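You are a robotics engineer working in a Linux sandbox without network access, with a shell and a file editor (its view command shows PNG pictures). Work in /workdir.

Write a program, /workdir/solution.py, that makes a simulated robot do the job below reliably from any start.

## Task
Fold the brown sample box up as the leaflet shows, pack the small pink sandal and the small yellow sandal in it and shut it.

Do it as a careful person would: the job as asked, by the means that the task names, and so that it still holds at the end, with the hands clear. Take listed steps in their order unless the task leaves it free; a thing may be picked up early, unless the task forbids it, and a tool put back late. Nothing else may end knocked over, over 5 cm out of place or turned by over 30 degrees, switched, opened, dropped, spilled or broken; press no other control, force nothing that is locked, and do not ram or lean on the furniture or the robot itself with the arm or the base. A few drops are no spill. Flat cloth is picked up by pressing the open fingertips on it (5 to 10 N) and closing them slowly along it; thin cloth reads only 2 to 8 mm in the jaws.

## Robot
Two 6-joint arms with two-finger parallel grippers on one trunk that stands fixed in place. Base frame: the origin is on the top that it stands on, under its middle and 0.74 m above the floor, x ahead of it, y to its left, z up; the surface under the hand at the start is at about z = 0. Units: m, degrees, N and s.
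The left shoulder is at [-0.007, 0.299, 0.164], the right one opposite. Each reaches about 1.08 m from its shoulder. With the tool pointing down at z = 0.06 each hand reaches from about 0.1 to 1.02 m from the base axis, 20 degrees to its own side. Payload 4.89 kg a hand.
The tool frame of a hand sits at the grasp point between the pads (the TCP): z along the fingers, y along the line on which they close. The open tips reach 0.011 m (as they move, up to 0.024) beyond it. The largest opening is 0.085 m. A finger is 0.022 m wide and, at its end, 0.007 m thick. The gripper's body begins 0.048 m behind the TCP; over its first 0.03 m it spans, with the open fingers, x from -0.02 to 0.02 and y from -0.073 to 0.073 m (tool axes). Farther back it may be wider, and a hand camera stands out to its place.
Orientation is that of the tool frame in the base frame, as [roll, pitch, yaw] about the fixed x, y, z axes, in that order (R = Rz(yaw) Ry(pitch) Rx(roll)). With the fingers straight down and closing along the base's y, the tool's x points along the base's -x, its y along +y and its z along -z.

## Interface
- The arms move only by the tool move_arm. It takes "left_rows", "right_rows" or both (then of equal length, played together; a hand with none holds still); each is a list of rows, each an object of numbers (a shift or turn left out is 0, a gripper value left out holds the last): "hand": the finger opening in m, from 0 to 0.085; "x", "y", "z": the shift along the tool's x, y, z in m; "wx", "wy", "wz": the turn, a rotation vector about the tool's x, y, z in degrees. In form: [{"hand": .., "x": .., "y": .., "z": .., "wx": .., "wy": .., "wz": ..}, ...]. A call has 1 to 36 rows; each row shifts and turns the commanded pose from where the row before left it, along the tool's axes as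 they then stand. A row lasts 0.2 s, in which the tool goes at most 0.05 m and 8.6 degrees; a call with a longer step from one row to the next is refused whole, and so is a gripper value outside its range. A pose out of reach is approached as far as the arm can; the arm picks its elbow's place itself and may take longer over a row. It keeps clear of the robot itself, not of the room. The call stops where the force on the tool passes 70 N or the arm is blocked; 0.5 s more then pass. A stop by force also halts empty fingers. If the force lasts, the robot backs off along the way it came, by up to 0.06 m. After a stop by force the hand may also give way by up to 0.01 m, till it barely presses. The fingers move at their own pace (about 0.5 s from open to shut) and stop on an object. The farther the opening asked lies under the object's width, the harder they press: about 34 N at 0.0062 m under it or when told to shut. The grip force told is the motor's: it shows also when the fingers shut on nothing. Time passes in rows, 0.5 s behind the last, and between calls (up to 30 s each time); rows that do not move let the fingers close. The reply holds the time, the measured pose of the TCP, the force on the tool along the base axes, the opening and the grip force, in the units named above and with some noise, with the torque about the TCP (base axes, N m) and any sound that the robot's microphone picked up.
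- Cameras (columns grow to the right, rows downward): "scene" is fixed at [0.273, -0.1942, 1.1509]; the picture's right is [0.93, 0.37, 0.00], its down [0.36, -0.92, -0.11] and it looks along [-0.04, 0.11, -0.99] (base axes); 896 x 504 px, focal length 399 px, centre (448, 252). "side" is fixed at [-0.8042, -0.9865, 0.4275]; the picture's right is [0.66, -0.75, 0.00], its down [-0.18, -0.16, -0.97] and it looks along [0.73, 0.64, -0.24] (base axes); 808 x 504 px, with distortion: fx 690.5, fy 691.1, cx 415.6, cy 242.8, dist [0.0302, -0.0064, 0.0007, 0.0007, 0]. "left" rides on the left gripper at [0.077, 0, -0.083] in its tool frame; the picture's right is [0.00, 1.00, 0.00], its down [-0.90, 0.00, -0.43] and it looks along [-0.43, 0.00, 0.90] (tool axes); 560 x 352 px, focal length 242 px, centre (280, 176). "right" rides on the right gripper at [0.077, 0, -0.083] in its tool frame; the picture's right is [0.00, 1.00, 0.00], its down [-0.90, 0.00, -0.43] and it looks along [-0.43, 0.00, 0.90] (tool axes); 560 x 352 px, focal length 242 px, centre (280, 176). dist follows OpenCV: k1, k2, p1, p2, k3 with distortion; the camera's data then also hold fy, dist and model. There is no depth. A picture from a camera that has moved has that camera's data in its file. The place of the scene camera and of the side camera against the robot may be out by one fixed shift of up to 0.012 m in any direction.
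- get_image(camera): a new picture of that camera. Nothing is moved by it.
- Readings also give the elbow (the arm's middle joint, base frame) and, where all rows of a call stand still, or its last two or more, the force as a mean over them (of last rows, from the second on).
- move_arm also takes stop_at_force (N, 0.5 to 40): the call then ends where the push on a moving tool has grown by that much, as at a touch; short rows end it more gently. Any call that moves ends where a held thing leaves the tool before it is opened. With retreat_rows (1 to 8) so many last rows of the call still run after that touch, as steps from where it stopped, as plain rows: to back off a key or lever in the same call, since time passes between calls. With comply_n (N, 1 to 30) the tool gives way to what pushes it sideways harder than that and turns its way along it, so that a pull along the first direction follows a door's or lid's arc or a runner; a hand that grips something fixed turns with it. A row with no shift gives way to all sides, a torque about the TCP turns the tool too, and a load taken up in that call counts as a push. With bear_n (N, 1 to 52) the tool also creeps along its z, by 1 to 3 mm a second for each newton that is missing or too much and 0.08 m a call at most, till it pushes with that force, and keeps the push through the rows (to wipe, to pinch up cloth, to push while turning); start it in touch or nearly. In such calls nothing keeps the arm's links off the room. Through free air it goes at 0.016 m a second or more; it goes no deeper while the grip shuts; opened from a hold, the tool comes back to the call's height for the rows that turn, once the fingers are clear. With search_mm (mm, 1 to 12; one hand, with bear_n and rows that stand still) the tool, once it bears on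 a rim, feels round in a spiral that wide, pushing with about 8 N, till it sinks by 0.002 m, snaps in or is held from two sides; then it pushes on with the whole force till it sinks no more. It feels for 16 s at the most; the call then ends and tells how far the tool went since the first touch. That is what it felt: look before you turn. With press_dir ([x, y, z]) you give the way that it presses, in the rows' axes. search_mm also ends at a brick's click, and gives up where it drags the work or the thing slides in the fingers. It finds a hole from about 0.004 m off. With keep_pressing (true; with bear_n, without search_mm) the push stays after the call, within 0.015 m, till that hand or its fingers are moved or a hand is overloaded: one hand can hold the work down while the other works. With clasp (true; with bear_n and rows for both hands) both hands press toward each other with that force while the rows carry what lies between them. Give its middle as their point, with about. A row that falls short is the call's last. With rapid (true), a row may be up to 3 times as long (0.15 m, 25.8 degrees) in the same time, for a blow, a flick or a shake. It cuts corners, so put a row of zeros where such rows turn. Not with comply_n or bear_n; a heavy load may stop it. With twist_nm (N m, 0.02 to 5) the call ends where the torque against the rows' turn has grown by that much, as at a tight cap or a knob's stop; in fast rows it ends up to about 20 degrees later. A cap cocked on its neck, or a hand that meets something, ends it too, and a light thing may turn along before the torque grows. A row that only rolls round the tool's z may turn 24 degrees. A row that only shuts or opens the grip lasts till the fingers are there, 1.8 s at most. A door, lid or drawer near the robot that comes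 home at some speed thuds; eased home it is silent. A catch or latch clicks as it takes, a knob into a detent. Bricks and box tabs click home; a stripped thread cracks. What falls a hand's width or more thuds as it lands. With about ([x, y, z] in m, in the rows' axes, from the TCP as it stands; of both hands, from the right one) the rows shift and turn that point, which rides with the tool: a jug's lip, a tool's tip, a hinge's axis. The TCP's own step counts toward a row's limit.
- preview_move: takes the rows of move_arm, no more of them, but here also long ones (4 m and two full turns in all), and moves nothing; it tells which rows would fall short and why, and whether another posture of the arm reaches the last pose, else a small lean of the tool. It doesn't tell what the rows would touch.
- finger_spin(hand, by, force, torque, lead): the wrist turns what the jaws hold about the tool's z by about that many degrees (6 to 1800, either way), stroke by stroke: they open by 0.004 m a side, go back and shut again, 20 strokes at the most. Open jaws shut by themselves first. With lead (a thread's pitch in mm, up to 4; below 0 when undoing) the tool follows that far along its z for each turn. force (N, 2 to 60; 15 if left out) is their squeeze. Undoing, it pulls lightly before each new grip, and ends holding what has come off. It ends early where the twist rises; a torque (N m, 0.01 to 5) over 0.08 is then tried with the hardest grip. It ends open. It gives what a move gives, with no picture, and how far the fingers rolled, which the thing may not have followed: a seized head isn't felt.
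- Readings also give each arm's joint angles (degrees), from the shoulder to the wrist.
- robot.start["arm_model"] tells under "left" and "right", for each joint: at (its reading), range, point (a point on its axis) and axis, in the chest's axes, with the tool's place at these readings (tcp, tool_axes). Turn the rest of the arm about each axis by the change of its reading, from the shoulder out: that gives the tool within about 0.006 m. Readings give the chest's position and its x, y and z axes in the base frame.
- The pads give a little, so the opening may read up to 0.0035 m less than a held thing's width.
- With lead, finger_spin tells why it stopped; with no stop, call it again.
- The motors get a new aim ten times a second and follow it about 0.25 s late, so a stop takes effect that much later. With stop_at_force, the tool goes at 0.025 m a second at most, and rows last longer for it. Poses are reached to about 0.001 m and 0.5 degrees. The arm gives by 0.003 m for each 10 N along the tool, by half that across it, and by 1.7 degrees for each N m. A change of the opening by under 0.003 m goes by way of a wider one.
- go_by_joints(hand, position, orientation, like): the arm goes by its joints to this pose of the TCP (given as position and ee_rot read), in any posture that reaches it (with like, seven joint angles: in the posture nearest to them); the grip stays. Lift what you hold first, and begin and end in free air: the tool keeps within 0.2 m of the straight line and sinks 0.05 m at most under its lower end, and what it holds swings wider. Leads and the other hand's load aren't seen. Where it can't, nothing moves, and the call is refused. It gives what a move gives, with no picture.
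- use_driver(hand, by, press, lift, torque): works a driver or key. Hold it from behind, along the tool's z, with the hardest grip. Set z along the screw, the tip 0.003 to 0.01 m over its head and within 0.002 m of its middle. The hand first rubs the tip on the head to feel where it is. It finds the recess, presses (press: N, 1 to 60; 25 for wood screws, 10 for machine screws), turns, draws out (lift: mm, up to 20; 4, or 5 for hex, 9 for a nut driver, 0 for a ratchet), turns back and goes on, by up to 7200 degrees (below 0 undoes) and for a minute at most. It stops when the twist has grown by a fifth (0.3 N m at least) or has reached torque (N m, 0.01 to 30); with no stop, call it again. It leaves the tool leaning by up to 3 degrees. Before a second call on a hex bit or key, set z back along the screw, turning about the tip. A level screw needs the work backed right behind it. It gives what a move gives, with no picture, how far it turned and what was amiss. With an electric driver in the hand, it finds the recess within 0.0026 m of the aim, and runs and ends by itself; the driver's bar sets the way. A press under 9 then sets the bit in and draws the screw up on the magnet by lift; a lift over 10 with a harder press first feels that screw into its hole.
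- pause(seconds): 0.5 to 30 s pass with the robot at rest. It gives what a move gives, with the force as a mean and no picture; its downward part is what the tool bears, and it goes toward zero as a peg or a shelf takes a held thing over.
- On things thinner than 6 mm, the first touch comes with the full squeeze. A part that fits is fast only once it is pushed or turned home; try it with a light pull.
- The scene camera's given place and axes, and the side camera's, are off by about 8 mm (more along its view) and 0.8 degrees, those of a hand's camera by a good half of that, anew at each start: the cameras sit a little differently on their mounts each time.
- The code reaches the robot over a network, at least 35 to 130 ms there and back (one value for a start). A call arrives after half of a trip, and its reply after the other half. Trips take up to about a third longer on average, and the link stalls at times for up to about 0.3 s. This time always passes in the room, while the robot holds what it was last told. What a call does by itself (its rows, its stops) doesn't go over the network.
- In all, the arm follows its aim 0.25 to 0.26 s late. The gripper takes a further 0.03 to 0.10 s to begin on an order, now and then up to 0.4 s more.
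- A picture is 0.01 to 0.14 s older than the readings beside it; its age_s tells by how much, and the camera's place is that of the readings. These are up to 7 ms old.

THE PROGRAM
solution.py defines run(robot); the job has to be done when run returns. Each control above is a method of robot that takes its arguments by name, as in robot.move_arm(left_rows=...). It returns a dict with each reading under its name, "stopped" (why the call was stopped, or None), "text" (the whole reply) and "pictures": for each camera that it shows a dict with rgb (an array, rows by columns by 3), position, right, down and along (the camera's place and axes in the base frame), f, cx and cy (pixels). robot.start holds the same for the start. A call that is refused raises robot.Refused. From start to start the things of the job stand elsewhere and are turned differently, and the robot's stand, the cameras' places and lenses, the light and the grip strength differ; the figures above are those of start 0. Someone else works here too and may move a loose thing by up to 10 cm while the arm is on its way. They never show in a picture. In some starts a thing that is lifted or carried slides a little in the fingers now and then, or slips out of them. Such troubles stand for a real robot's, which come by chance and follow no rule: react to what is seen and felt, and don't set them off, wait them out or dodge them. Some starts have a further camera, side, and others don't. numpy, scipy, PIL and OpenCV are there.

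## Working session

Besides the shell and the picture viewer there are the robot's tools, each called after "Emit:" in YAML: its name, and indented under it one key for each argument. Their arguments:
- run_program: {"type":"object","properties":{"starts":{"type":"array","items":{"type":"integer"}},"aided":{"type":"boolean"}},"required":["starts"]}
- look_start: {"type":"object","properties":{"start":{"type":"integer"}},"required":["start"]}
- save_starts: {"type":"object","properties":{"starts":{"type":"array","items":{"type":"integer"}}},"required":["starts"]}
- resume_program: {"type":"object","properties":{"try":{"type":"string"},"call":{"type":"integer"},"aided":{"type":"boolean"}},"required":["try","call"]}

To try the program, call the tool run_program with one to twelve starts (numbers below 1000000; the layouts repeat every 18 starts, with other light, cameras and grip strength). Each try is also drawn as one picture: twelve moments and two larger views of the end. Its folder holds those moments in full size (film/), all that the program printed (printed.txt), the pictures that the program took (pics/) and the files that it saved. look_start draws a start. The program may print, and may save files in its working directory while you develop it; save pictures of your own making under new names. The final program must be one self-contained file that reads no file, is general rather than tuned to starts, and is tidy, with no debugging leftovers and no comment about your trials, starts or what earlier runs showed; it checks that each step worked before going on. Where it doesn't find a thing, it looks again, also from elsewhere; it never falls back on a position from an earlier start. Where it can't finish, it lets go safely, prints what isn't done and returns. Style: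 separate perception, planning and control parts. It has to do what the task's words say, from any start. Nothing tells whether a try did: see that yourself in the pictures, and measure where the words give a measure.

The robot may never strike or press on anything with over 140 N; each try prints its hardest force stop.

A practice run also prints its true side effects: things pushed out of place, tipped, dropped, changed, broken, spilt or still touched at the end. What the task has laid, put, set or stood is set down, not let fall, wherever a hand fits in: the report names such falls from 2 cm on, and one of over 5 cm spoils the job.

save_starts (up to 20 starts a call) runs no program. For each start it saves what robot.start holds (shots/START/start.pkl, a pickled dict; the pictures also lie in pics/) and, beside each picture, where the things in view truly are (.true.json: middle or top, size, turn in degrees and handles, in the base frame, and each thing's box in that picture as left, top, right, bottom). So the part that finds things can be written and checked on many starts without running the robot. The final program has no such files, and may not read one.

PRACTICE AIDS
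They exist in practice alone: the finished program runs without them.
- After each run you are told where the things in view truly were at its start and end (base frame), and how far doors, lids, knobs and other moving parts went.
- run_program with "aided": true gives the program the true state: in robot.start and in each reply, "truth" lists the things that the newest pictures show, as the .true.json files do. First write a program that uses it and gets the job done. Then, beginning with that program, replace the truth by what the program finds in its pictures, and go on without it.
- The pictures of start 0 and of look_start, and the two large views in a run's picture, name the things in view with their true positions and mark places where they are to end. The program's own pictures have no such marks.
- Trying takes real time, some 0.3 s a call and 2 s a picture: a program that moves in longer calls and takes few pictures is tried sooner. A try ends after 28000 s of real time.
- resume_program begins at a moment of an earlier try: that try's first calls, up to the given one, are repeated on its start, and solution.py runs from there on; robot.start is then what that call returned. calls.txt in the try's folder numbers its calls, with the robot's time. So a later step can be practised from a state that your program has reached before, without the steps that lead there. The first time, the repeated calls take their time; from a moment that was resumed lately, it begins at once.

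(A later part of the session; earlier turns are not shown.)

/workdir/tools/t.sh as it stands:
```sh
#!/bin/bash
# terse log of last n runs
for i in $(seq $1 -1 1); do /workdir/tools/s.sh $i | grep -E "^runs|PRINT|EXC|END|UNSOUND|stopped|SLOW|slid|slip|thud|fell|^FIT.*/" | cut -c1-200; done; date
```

```bash
cd /workdir; tools/t.sh 1; grep -E "^STEP|^pair" runs/088_start47/log.txt | cut -c1-80 | tr '\n' ';' | cut -c1-900; python3 - <<'E'
p='/workdir/src/a_base.py'
s=open(p).read()
if not s.startswith('"""'):
    open(p,'w').write('"""Folds the brown sample box up, packs the small pink and the small yellow sandal in it and shuts it."""\n\n'+s)
E
cat > tools/final.sh <<'E'
#!/bin/bash
cd /workdir; cat src/[a-y]_*.py > solution.py; python3 -c "import ast;ast.parse(open('/workdir/solution.py').read())"; wc solution.py; md5sum solution.py; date
E
chmod +x tools/final.sh; tools/final.sh; python3 -m pyflakes solution.py 2>&1 | head; sleep 200; cat /tmp/mock.txt | cut -c1-200
```

```text
runs/088_start47
FIT #288 t514 (126,-166,73.5) [-0.3 0.2 0.2] 136 0 [1.2 0.4 0.2] UNSOUND
FIT #373 t649 (193,-125,38.0) [2.7 2.5 -0.0] 173 11 [0.7 0.6 0.2] UNSOUND
END #376 t652 14:49:57 bw=88 fw=90 iw=96 lbe=90 lf=87 lfe=90 lid=93 llw=90 ls=90 rbe=90 rfe=90 rlw=92 rs=89 wt=83 shirt=430,-20
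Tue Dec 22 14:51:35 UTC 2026
STEP fold the right wing #253 t0 14:47:29 (152,-196,45.5) [-2.0 0.9 0.2];pair -0.005 None 0.5s;pair -0.005 None 0.0s;pair -0.005 ('right', 5, 433) 0.8s;pair -0.005 None 0.4s;pair -0.003 ('right', 5, 433) 0.7s;pair -0.005 ('right', 5, 442) 0.9s;pair -0.005 None 0.0s;pair -0.005 None 0.0s;pair -0.005 None 0.5s;pair 0.019 ('right', 5, 971) 1.0s;pair 0.019 ('right', 5, 971) 1.2s;STEP raise the back wall #283 t502 14:48:10 (125,-166,73.3) [-0.4 0.6 0.0];pair 0.007 ('right', 2, 103) 1.3s;pair 0.007 ('right', 2, 103) 1.0s;STEP pack the pink sandal #314 t567 14:48:51 (192,-128,38.2) [0.4 0.4 0.2];STEP pack the yellow sandal #332 t586 14:49:03 (193,-128,38.1) [1.0 0.0 0.1];STEP shut the lid #350 t607 14:49:16 (193,-128,38.0) [1.1 0.1 0.0];pair 0.004 ('right', 13, 81) 0.3s;pair 0.004 ('right', 13, 81) 0.2s;
 1945 12105 99327 solution.py
af1d8bf8d33c57df4a20ee689a0030fe  solution.py
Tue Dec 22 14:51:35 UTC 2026
python3.13: No module named pyflakes
== 0
find the box t0 {l11} {r14} {r12} {r12} {r41} {l14} {l12} {l34} {l9}
fold the left  t40
  transfer (193,66,-149) 8 ('left', 'straps', 180, 0, 0, '(45,135,-120)') 16 0.0s {l4} {l4} 18l17 18l17 {r53l29}
fold the right t90 8r12 {l25}
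  carry (200,-135,28) 8r12 {r16l10}
turn an ear in t124 30l0 30l0 {r37l15}
turn an ear in t156 30r0 30r0 {r39l30}
turn an ear in t196 12r5 12r5 {r20}
turn an ear in t220 1l5 {r14}
  carry (160,-130,-4) 1l5 {r32l8}
roll the front t262 16l0 16l0 {l8r35} {r32}
fold the left  t304 16l4 {r13l11}
  carry (160,-190,45) 16l4 {r7l6}
fold the flap t336 28r1 28r1 {r3l12}
fold the right t354 7r5 {l12}
  carry (140,-195,65) 7r5 {r9l9}
raise the back t383 7r2 {l9}
  carry (190,-130,37) 7r2 {r7l23}
pack the pink  t417
  transfer (58,243,25) -5 ('left', 'straps', 0, -34, 9, '(215,-111,-53)') 4 0.1s {l11} {l11}
pack the yello t436
  transfer (45,135,-120) 0 ('left', 'straps', 180, 0, 0, '(163,-151,128)') 2 0.0s {l15} {l18}
shut the lid t458 3r13 3r13 {l14r12 2s} {l13}
DONE t492 193 16s
== 1
find the box t0 {l10} {r11} {r12} {r12} {r43} {l14} {l12} {l34} {l9}
fold the left  t40
  transfer (143,78,-32) 8 ('left', 'straps', 180, 0, 0, '(105,135,0)') 8 0.0s {l20} {l5} 18r11 18r11 {r32l7}
fold the right t84 8r12 {r24l15}
  carry (200,-135,28) 8r12 {r26l10}
turn an ear in t124 30l0 30l0 {r37l15}
turn an ear in t156 30r0 30r0 {r39l30}
turn an ear in t195 12r5 12r5 {r20}
turn an ear in t219 1l5 {r14}
  carry (160,-130,-4) 1l5 {r32l8}
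roll the front t262 7l0 7l0 {l8r35} {r32}
fold the left  t304 16l4 {r13l11}
  carry (160,-190,45) 16l4 {r7l6}
fold the flap t336 19r5 19r5 {r3l7}
fold the right t352 17r5 {l7}
  carry (155,-195,65) 17r5 {r10l9}
raise the back t381 7r2 {l9}
  carry (190,-130,37) 7r2 {r6l23}
pack the pink  t415
  transfer (107,219,37) -2 ('left', 'straps', 180, -17, 9, '(215,-111,-53)') 4 0.0s {l36} {l12}
pack the yello t440
  transfer (105,135,0) 0 ('left', 'straps', 180, 0, 0, '(163,-151,128)') 2 0.1s {l8} {l31}
shut the lid t463 3r13 3r13 {l14r12 2s} {l13}
DONE t497 194 16s
== 2
find the box t0 {l9} {r13} {r12} {r12} {r49} {l13} {l12} {l34} {l9}
pull the blank t41
  transfer (154,43,-4) 8 ('left', 'straps', 180, 0, 0, '(45,120,30)') 14 0.0s {l24} {l5} {l16}
  DRAG (181,-220,38)
fold the left  t73 9l18 9l18 {l8r32}
fold the right t98 8r12 {l3}
  carry (200,-135,28) 8r12 {r17l10}
turn an ear in t128 28l0 28l0 {r32l14}
turn an ear in t158 29r0 29r0 {r40l30}
turn an ear in t197 11r1 11r1 {r21l3}
turn an ear in t223 1l5 {r14}
  carry (160,-130,-4) 1l5 {r32l8}
roll the front t266 15l0 15l0 {l7r35} {r32}
fold the left  t307 16l4 {r14l13}
  carry (160,-190,45) 16l4 {r7l6}
fold the flap t341 19r5 19r5 {r3l3}
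fold the right t356 7r5 {l4}
  carry (140,-195,65) 7r5 {r10l9}
raise the back t384 7r2 {l9}
  carry (190,-130,37) 7r2 {r6l23}
pack the pink  t418
  transfer (132,197,99) -2 ('left', 'straps', 180, -17, -9, '(164,-152,-52)') 4 0.1s {l39} {l21}
pack the yello t445
  transfer (45,120,30) 0 ('left', 'straps', 0, 0, 0, '(217,-114,127)') 2 0.1s {l13} {l12}
shut the lid t465 4r12 4r12 {r14l12} {l12}
DONE t499 198 16s
== 3
find the box t0 {l9} {r17} {r11} {r12} {r40} {l14} {l12} {l34} {l9}
fold the left  t40
  transfer (138,55,-23) 5 ('left', 'straps', 180, 17, 0, '(285,135,0)') 12 0.0s {l21} {l4} 18r17 {l26}
  DRAG (137,-194,-21) 17r17 {l13r27}
fold the right t97 8r12 {r23}
  carry (200,-135,28) 8r12 {r24l12}
turn an ear in t133 30l0 30l0 {r32l14}
turn an ear in t163 30r0 30r0 {r40l30}
turn an ear in t202 11r1 11r1 {r21l3}
turn an ear in t228 1l5 {r14}
  carry (160,-130,-4) 1l5 {r32l8}
roll the front t271 15l0 15l0 {l7r35} {r8}
fold the left  t308 16l4 {r12l13}
  carry (160,-190,45) 16l4 {r7l6}
fold the flap t340 19r5 19r5 {r3l3}
fold the right t356 17r5 {l4}
  carry (155,-195,65) 17r5 {r10l9}
raise the back t384 7r2 {l9}
  carry (190,-130,37) 7r2 {r6l23}
pack the pink  t418
  transfer (102,170,-8) 2 ('left', 'straps', 0, 0, 9, '(164,-152,128)') 4 0.1s {l7} {l19}
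pack the yello t438
  transfer (285,135,0) -2 ('right', 'straps', 180, 0, 0, '(217,-114,-53)') 2 0.1s {l13r9} {r7}
shut the lid t459 4r12 4r12 {r13l18} {l12}
DONE t494 198 14s
== 4
find the box t0 {l10} {r13} {r11} {r12} {r49} {l15} {l12} {l34} {l10}
fold the left  t42
  transfer (106,99,-174) 8 ('left', 'straps', 180, 0, 0, '(105,135,0)') 13 0.0s {l3} {l24} 24r19 24r19 {r31l19}
fold the right t88 8r12 {r25l19}
  carry (200,-135,28) 8r12 {r26l10}
turn an ear in t130 30l0 30l0 {r31l15}
turn an ear in t160 30r0 30r0 {r39l30}
turn an ear in t199 13r5 13r5 {r20}
turn an ear in t223 1l5 {r14}
  carry (160,-130,-4) 1l5 {r32l8}
roll the front t266 3l0 3l0 {l8r34} {r8}
fold the left  t302 16l4 {r12l13}
  carry (160,-190,45) 16l4 {r7l6}
fold the flap t335 20r5 20r5 {r3l3}
fold the right t350 17r5 {l4}
  carry (155,-195,65) 17r5 {r10l9}
raise the back t378 7r2 {l9}
  carry (190,-130,37) 7r2 {r6l23}
pack the pink  t412
  transfer (38,195,5) -6 ('left', 'straps', 0, 0, 9, '(166,-152,125)') 4 0.1s {l8} {l16}
pack the yello t432
  transfer (105,135,0) -2 ('left', 'straps', 0, 0, 0, '(217,-112,125)') 2 0.1s {l16} {l17}
shut the lid t453 4r12 4r12 {r14l12} {l12}
DONE t487 192 11s
== 5
find the box t0 {l9} {r8} {r11} {r12} {r47} {l14} {l12} {l34} {l10}
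pull the blank t40
  transfer (203,69,-21) 5 ('left', 'straps', 180, 17, 0, '(225,135,-180)') 10 0.0s {l21} {l22} {l8}
  DRAG (156,-235,-12)
fold the left  t75 24r19 24r19 {l13r31}
fold the right t100 8r12 {r23l14}
  carry (200,-135,28) 8r12 {r26l10}
turn an ear in t140 23l0 23l0 {r31l15}
turn an ear in t170 28r0 28r0 {r39l26}
turn an ear in t208 12r5 12r5 {r20l11}
turn an ear in t235 1l5 {r14}
  carry (160,-130,-4) 1l5 {r49l21}
roll the front t285 9l0 9l0 {l7r35} {r32}
fold the left  t326 16l4 {r14l13}
  carry (160,-190,45) 16l4 {r7l6}
fold the flap t359 28r1 28r1 {r3l13}
fold the right t377 7r5 {l12}
  carry (140,-195,65) 7r5 {r9l9}
raise the back t406 7r2 {l9}
  carry (190,-130,37) 7r2 {r6l23}
pack the pink  t440
  transfer (68,202,-75) -2 ('left', 'straps', 180, 17, -9, '(215,-112,126)') 4 0.1s {l21} {l21}
pack the yello t464
  transfer (225,135,-180) -1 ('right', 'straps', 180, 0, -9, '(162,-152,-53)') 2 0.1s {l33r31} {r30}
shut the lid t498 3r12 3r12 {r14l18} {l13}
DONE t533 200 13s
== 6
find the box t0 {l11} {r12} {r12} {r12} {r44} {l13} {l12} {l34} {l8}
pull the blank t40
  transfer (262,76,-1) 8 ('left', 'straps', 180, 0, 0, '(285,135,-150)') 7 0.0s {l25} {l20} {l24}
  DRAG (117,-289,88)
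fold the left  t80 -5- -5- -5- 12l15 {l31}
  DRAG (118,-265,88) 12l15 {l3r34}
fold the right t118 8r12 {l24r13}
  carry (200,-135,28) 8r12 {r24l10}
turn an ear in t157 30l0 30l0 {r31l15}
turn an ear in t188 30r0 30r0 {r40l30}
turn an ear in t227 15r1 15r1 {r21l3}
turn an ear in t253 1l5 {r14}
  carry (160,-130,-4) 1l5 {r32l8}
roll the front t296 16l0 16l0 {l7r35} {r32}
fold the left  t337 16l4 {r14l13}
  carry (160,-190,45) 16l4 {r7l6}
fold the flap t370 19r5 19r5 {r4l3}
fold the right t385 17r5 {l4}
  carry (155,-195,65) 17r5 {r10l9}
raise the back t413 7r2 {l9}
  carry (190,-130,37) 7r2 {r6l23}
pack the pink  t447
  transfer (73,209,-63) -2 ('left', 'straps', 180, 17, -9, '(220,-113,127)') 4 0.1s {l23} {l22}
pack the yello t471
  transfer (285,135,-150) 0 ('right', 'straps', 0, 0, 0, '(166,-151,-53)') 2 0.1s {l33r11} {r13}
shut the lid t498 3r13 3r13 {r12l19} {l13}
DONE t533 204 15s
== 7
find the box t0 {l8} {r13} {r12} {r12} {r41} {l13} {l12} {l34} {l8}
fold the left  t39
  transfer (113,90,-78) 8 ('left', 'straps', 180, 0, 0, '(45,135,-120)') 10 0.0s {l13} {l6} 20l3 20l3 {r28l30}
fold the right t86 8r12 {l15r10}
  carry (200,-135,28) 8r12 {r26l10}
turn an ear in t122 30l0 30l0 {r31l15}
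turn an ear in t153 30r0 30r0 {r40l30}
turn an ear in t192 12r1 12r1 {r21l3}
turn an ear in t218 1l5 {r14}
  carry (160,-130,-4) 1l5 {r32l8}
roll the front t261 15l0 15l0 {l8r36} {r32}
fold the left  t303 16l4 {r14l13}
  carry (160,-190,45) 16l4 {r7l6}
fold the flap t336 20r5 20r5 {r3l3}
fold the right t352 17r5 {l4}
  carry (155,-195,65) 17r5 {r10l9}
raise the back t380 7r2 {l9}
  carry (190,-130,37) 7r2 {r6l23}
pack the pink  t413
  transfer (91,222,-2) -6 ('left', 'straps', 0, 0, 9, '(164,-154,127)') 4 0.1s {l8} {l17}
pack the yello t433
  transfer (45,135,-120) -4 ('left', 'straps', 180, 0, 0, '(218,-115,127)') 2 0.0s {l9} {l15}
shut the lid t453 3r12 3r12 {r14l13} {l12}
DONE t487 194 13s
== 8
find the box t0 {l10} {r10} {r12} {r12} {r42} {l14} {l12} {l34} {l9}
fold the left  t39
  transfer (103,128,-9) 8 ('left', 'straps', 180, 0, 0, '(45,150,-150)') 17 0.0s {l23} {l18}
  transfer (133,50,0) 8 ('left', 'straps', 180, 0, 0, '(135,150,30)') 17 0.0s {l20} {l5} 17l17 17l17 {r34l8}
fold the right t107 8r12 {l25}
  carry (200,-135,28) 8r12 {r7l10}
turn an ear in t140 29l0 29l0 {r31l14}
turn an ear in t170 29r0 29r0 {r40l30}
turn an ear in t209 12r5 12r5 {r20}
turn an ear in t233 1l5 {r14}
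  carry (160,-130,-4) 1l5 {r32l8}
roll the front t276 15l0 15l0 {l7r35} {r32}
fold the left  t317 16l4 {r14l13}
  carry (160,-190,45) 16l4 {r7l6}
fold the flap t351 19r5 19r5 {r3l3}
fold the right t366 7r5 {l4}
  carry (140,-195,65) 7r5 {r10l9}
raise the back t394 7r2 {l9}
  carry (190,-130,37) 7r2 {r6l23}
pack the pink  t428
  transfer (45,150,-150) 2 ('left', 'straps', 180, 0, -9, '(215,-113,128)') 4 0.0s {l11} {l11}
pack the yello t447
  transfer (135,150,30) -1 ('left', 'straps', 180, 0, 0, '(162,-156,128)') 2 0.1s {l34} {l34}
shut the lid t476 3r8 3r8 {l14r14} {l13}
DONE t510 201 13s
== 9
find the box t0 {l12} {r11} {r12} {r12} {r44} {l14} {l12} {l34} {l9}
fold the left  t40
  transfer (210,25,-12) 7 ('left', 'straps', 180, 0, 0, '(45,165,-150)') 14 0.0s {l22} {l18} 20l16 20l16 {r57l13}
fold the right t94 7r12 {l2}
  carry (200,-135,28) 7r12 {r21l10}
turn an ear in t125
  transfer (143,131,178) 8 ('left', 'straps', 180, 0, 0, '(180,150,-180)') 18 0.0s {l7} {l1} 30l0 30l0 {r32l11}
turn an ear in t171 30r0 30r0 {r40l30}
turn an ear in t211 7r5 7r5 {r20}
turn an ear in t235 1l5 {r14}
  carry (160,-130,-4) 1l5 {r32l8}
roll the front t278 15l0 15l0 {l8r35} {r32}
fold the left  t319 16l4 {r14l13}
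  carry (160,-190,45) 16l4 {r7l6}
fold the flap t353 19r5 19r5 {r4l3}
fold the right t368 7r5 {l4}
  carry (140,-195,65) 7r5 {r10l9}
raise the back t396 7r2 {l9}
  carry (190,-130,37) 7r2 {r6l23}
pack the pink  t430
  transfer (180,150,-180) 2 ('left', 'straps', 180, 0, -9, '(217,-114,127)') 4 0.1s {l8} {l8}
pack the yello t448
  transfer (45,165,-150) -1 ('left', 'straps', 0, 0, 0, '(162,-155,128)') 2 0.1s {l34} {l11}
shut the lid t472 3r12 3r12 {l12r14} {l13}
DONE t506 202 15s
== 10
find the box t0 {l9} {r14} {r12} {r12} {r44} {l14} {l12} {l34} {l8}
fold the left  t40
  transfer (133,50,0) 8 ('left', 'straps', 180, 0, 0, '(120,150,-150)') 15 0.0s {l24} {l19} 24l19 24l19 {r36l31}
fold the right t94 8r12 {l26}
  carry (200,-135,28) 8r12 {r10l10}
turn an ear in t128 30l0 30l0 {r32l14}
turn an ear in t158 29r0 29r0 {r40l30}
turn an ear in t197 13r5 13r5 {r20}
turn an ear in t221 1l5 {r14}
  carry (160,-130,-4) 1l5 {r32l8}
roll the front t264 15l0 15l0 {l8r35} {r32}
fold the left  t306 16l4 {r14l13}
  carry (160,-190,45) 16l4 {r7l6}
fold the flap t339 20r5 20r5 {r4l3}
fold the right t354 17r5 {l4}
  carry (155,-195,65) 17r5 {r10l9}
raise the back t382 7r2 {l9}
  carry (190,-130,37) 7r2 {r6l23}
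pack the pink  t416
  transfer (20,171,-126) 2 ('left', 'straps', 0, 0, -9, '(217,-112,125)') 4 0.0s {l37} {l14}
pack the yello t442
  transfer (120,150,-150) 0 ('left', 'straps', 0, 0, 0, '(160,-153,125)') 2 0.1s {l11} {l12}
shut the lid t461 4r12 4r12 {l12r14} {l12}
DONE t495 193 14s
== 11
find the box t0 {l10} {r10} {r11} {r12} {r50} {l14} {l12} {l34} {l9}
fold the left  t41
  transfer (196,82,2) 8 ('left', 'straps', 180, 0, 0, '(165,150,-180)') 16 0.0s {l23} {l23} 19l6 19l6 {r27l13}
fold the right t89 8r12 {l15r6}
  carry (200,-135,28) 8r12 {r24l10}
turn an ear in t125 24l0 24l0 {r31l15}
turn an ear in t155 28r0 28r0 {r39l30}
turn an ear in t194 11r5 11r5 {r20}
turn an ear in t219 1l5 {r14}
  carry (160,-130,-4) 1l5 {r32l8}
roll the front t261 15l0 15l0 {l8r35} {r32}
fold the left  t303 16l4 {r14l13}
  carry (160,-190,45) 16l4 {r7l6}
fold the flap t336 28r1 28r1 {r3l12}
fold the right t353 7r5 {l12}
  carry (140,-195,65) 7r5 {r9l9}
raise the back t383 7r2 {l9}
  carry (190,-130,37) 7r2 {r6l23}
pack the pink  t417
  transfer (42,202,-178) 2 ('left', 'straps', 180, 0, -9, '(215,-112,127)') 4 0.0s {l8} {l9}
pack the yello t435
  transfer (165,150,-180) -2 ('left', 'straps', 180, 0, 0, '(162,-151,126)') 2 0.1s {l8} {l8}
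shut the lid t453 4r12 4r12 {l15r14} {l12}
DONE t487 192 14s
== 12
find the box t0 {l9} {r10} {r12} {r12} {r43} {l12} {l12} {l34} {l7}
fold the left  t38
  transfer (211,113,2) 8 ('left', 'straps', 180, 0, 0, '(45,150,-150)') 15 0.0s {l26} {l21} 18l15 18l15 {r29l32}
fold the right t92 7r12 {l23}
  carry (200,-135,28) 7r12 {r17l10}
turn an ear in t125 30l0 30l0 {r31l5}
turn an ear in t153 30r0 30r0 {r40l30}
turn an ear in t193 14r1 14r1 {r21l3}
turn an ear in t219 1l5 {r14}
  carry (160,-130,-4) 1l5 {r32l8}
roll the front t261 13l0 13l0 {l8r36} {r32}
fold the left  t304 16l4 {r13l13}
  carry (160,-190,45) 16l4 {r7l6}
fold the flap t337 19r5 19r5 {r3l3}
fold the right t352 7r5 {l4}
  carry (140,-195,65) 7r5 {r10l9}
raise the back t380 7r2 {l9}
  carry (190,-130,37) 7r2 {r6l23}
pack the pink  t414
  transfer (216,194,172) -1000 None 4 0.0s
  transfer (216,194,172) -20 ('left', 'straps', 180, 34, -18, '(255,120,-30)') 19 0.1s {l7} {l23}
pack the pink  t435
  transfer (255,120,-30) 2 ('left', 'straps', 180, 0, -9, '(219,-111,127)') 4 0.0s {l5} {l28}
pack the yello t456
  transfer (45,150,-150) -2 ('left', 'straps', 180, 0, 0, '(161,-149,127)') 2 0.0s {l11} {l12}
shut the lid t476 4r12 4r12 {l14r14} {l12}
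DONE t510 203 16s
== 13
find the box t0 {l10} {r9} {r12} {r12} {r49} {l13} {l12} {l34} {l8}
pull the blank t40
  transfer (133,50,0) 7 ('left', 'straps', 180, 0, 0, '(225,135,-180)') 17 0.0s {l24} {l25} {l7}
  DRAG (180,-220,1)
fold the left  t75 16r17 16r17 {l34r32}
fold the right t105 7r12 {r26l14}
  carry (200,-135,28) 7r12 {r26l18}
turn an ear in t147 30l0 30l0 {r31l5}
turn an ear in t175 29r0 29r0 {r40l30}
turn an ear in t214 14r1 14r1 {r21l7}
turn an ear in t241 1l5 {r14}
  carry (160,-130,-4) 1l5 {r32l9}
roll the front t284 9l0 9l0 {l8r36} {r32}
fold the left  t326 16l4 {r13l13}
  carry (160,-190,45) 16l4 {r7l6}
fold the flap t359 19r5 19r5 {r3l3}
fold the right t374 7r5 {l4}
  carry (140,-195,65) 7r5 {r10l9}
raise the back t402 7r2 {l9}
  carry (190,-130,37) 7r2 {r6l23}
pack the pink  t436
  transfer (104,170,-73) 2 ('left', 'straps', 0, 0, 9, '(166,-151,127)') 4 0.1s {l41} {l20}
pack the yello t464
  transfer (225,135,-180) 0 ('right', 'straps', 180, 0, 0, '(217,-109,-53)') 2 0.1s {l13r31} {r30}
shut the lid t494 3r12 3r12 {r13l19} {l13}
DONE t530 201 13s
== 14
find the box t0 {l11} {r15} {r11} {r12} {r41} {l15} {l12} {l34} {l9}
fold the left  t40
  transfer (184,43,-8) 8 ('left', 'straps', 180, 0, 0, '(150,135,0)') 17 0.0s {l23} {l3} 24l18 24l18 {r31l10}
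fold the right t85 8r12 {l13r5}
  carry (200,-135,28) 8r12 {r26l10}
turn an ear in t121 30l0 30l0 {r31l14}
turn an ear in t151 28r0 28r0 {r40l30}
turn an ear in t190 11r5 11r5 {r20l10}
turn an ear in t217 1l5 {r14}
  carry (160,-130,-4) 1l5 {r49l20}
roll the front t267 6l0 6l0 {l7r36} {r8}
fold the left  t304 16l4 {r12l13}
  carry (160,-190,45) 16l4 {r7l6}
fold the flap t337 28r1 28r1 {r3l12}
fold the right t354 7r5 {l12}
  carry (140,-195,65) 7r5 {r9l9}
raise the back t383 7r2 {l9}
  carry (190,-130,37) 7r2 {r6l23}
pack the pink  t417
  transfer (53,178,76) -2 ('left', 'straps', 180, -17, -9, '(162,-151,-53)') 4 0.0s {l39} {l17}
pack the yello t444
  transfer (150,135,0) 0 ('left', 'straps', 0, 0, 0, '(213,-111,127)') 2 0.1s {l17} {l17}
shut the lid t466 3r12 3r12 {r14l12} {l13}
DONE t500 196 13s
== 15
find the box t0 {l11} {r17} {r11} {r12} {r49} {l14} {l12} {l34} {l10}
fold the left  t42
  transfer (132,32,17) 8 ('left', 'straps', 0, 0, 0, '(195,150,-180)') 18 0.0s {l4} {l21} 19r19 19r19 {r32l7}
fold the right t87 7r12 {r25}
  carry (200,-135,28) 7r12 {l13r26l18}
turn an ear in t128 30l0 30l0 {r32l5}
turn an ear in t156 30r0 30r0 {r40l30}
turn an ear in t196 12r5 12r5 {r20}
turn an ear in t220 1l5 {r14}
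  carry (160,-130,-4) 1l5 {r32l8}
roll the front t263 14l0 14l0 {l7r35} {r32}
fold the left  t304 16l4 {r13l11}
  carry (160,-190,45) 16l4 {r7l6}
fold the flap t337 28r1 28r1 {r3l13}
fold the right t354 7r5 {l12}
  carry (140,-195,65) 7r5 {r9l9}
raise the back t383 7r2 {l9}
  carry (190,-130,37) 7r2 {r7l23}
pack the pink  t417
  transfer (56,183,-45) 2 ('left', 'straps', 0, 0, 9, '(163,-151,127)') 4 0.0s {l7} {l22}
pack the yello t438
  transfer (195,150,-180) 0 ('right', 'straps', 180, 0, 0, '(213,-112,-53)') 2 0.1s {l13r31} {r30}
shut the lid t469 3r12 3r12 {r13l18} {l13}
DONE t504 193 13s
== 16
find the box t0 {l10} {r17} {r12} {r12} {r44} {l14} {l12} {l34} {l8}
fold the left  t41
  transfer (171,72,-11) 8 ('left', 'straps', 180, 0, 0, '(150,135,0)') 10 0.0s {l22} {l2} 18l14 {l17}
  DRAG (77,-165,-11) 17l14 {l20r58l18}
fold the right t109 8r12 {l3}
  carry (200,-135,28) 8r12 {r20l10}
turn an ear in t139 30l0 30l0 {r31l15}
turn an ear in t170 29r0 29r0 {r40l30}
turn an ear in t209 13r1 13r1 {r21l3}
turn an ear in t235 1l5 {r14}
  carry (160,-130,-4) 1l5 {r32l8}
roll the front t278 5l0 5l0 {l7r35} {r32}
fold the left  t319 16l4 {r14l13}
  carry (160,-190,45) 16l4 {r7l6}
fold the flap t352 19r5 19r5 {r3l7}
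fold the right t368 17r5 {l7}
  carry (155,-195,65) 17r5 {r10l9}
raise the back t397 7r2 {l9}
  carry (190,-130,37) 7r2 {r6l23}
pack the pink  t430
  transfer (54,188,-176) 2 ('left', 'straps', 180, 0, -9, '(214,-110,128)') 4 0.0s {l8} {l8}
pack the yello t449
  transfer (150,135,0) 0 ('right', 'straps', 0, 0, 0, '(159,-148,-53)') 2 0.1s {l32r31} {r8}
shut the lid t478 4r12 4r12 {r36l19} {l13}
DONE t519 201 14s
== 17
find the box t0 {l9} {r11} {r11} {r13} {r49} {l15} {l12} {l34} {l10}
pull the blank t41
  transfer (156,5,15) 6 ('left', 'straps', 180, 0, 0, '(135,180,-30)') 17 0.0s {l26} {l6} {l21}
  DRAG (184,-244,-2)
fold the left  t74 24r19 24r19 {l25r32}
fold the right t102 8r12 {r24}
  carry (200,-135,28) 8r12 {l4r25}
turn an ear in t137 29l0 29l0 {r31l15}
turn an ear in t167 30r0 30r0 {r40l30}
turn an ear in t207 11r1 11r1 {r21l3}
turn an ear in t232 1l5 {r14}
  carry (160,-130,-4) 1l5 {r32l8}
roll the front t275 15l0 15l0 {l7r34} {r32}
fold the left  t316 16l4 {r14l13}
  carry (160,-190,45) 16l4 {r7l6}
fold the flap t350 28r1 28r1 {r3l13}
fold the right t367 7r5 {l12}
  carry (140,-195,65) 7r5 {r9l9}
raise the back t396 7r2 {l9}
  carry (190,-130,37) 7r2 {r6l23}
pack the pink  t430
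  transfer (59,162,145) 2 ('left', 'straps', 180, 0, -9, '(214,-113,127)') 4 0.0s {l7} {l8}
pack the yello t448
  transfer (135,180,-30) -2 ('left', 'straps', 180, 0, 0, '(159,-150,127)') 2 0.1s {l26} {l26}
shut the lid t474 3r12 3r12 {l14r14 2s} {l12}
DONE t508 197 16s
```

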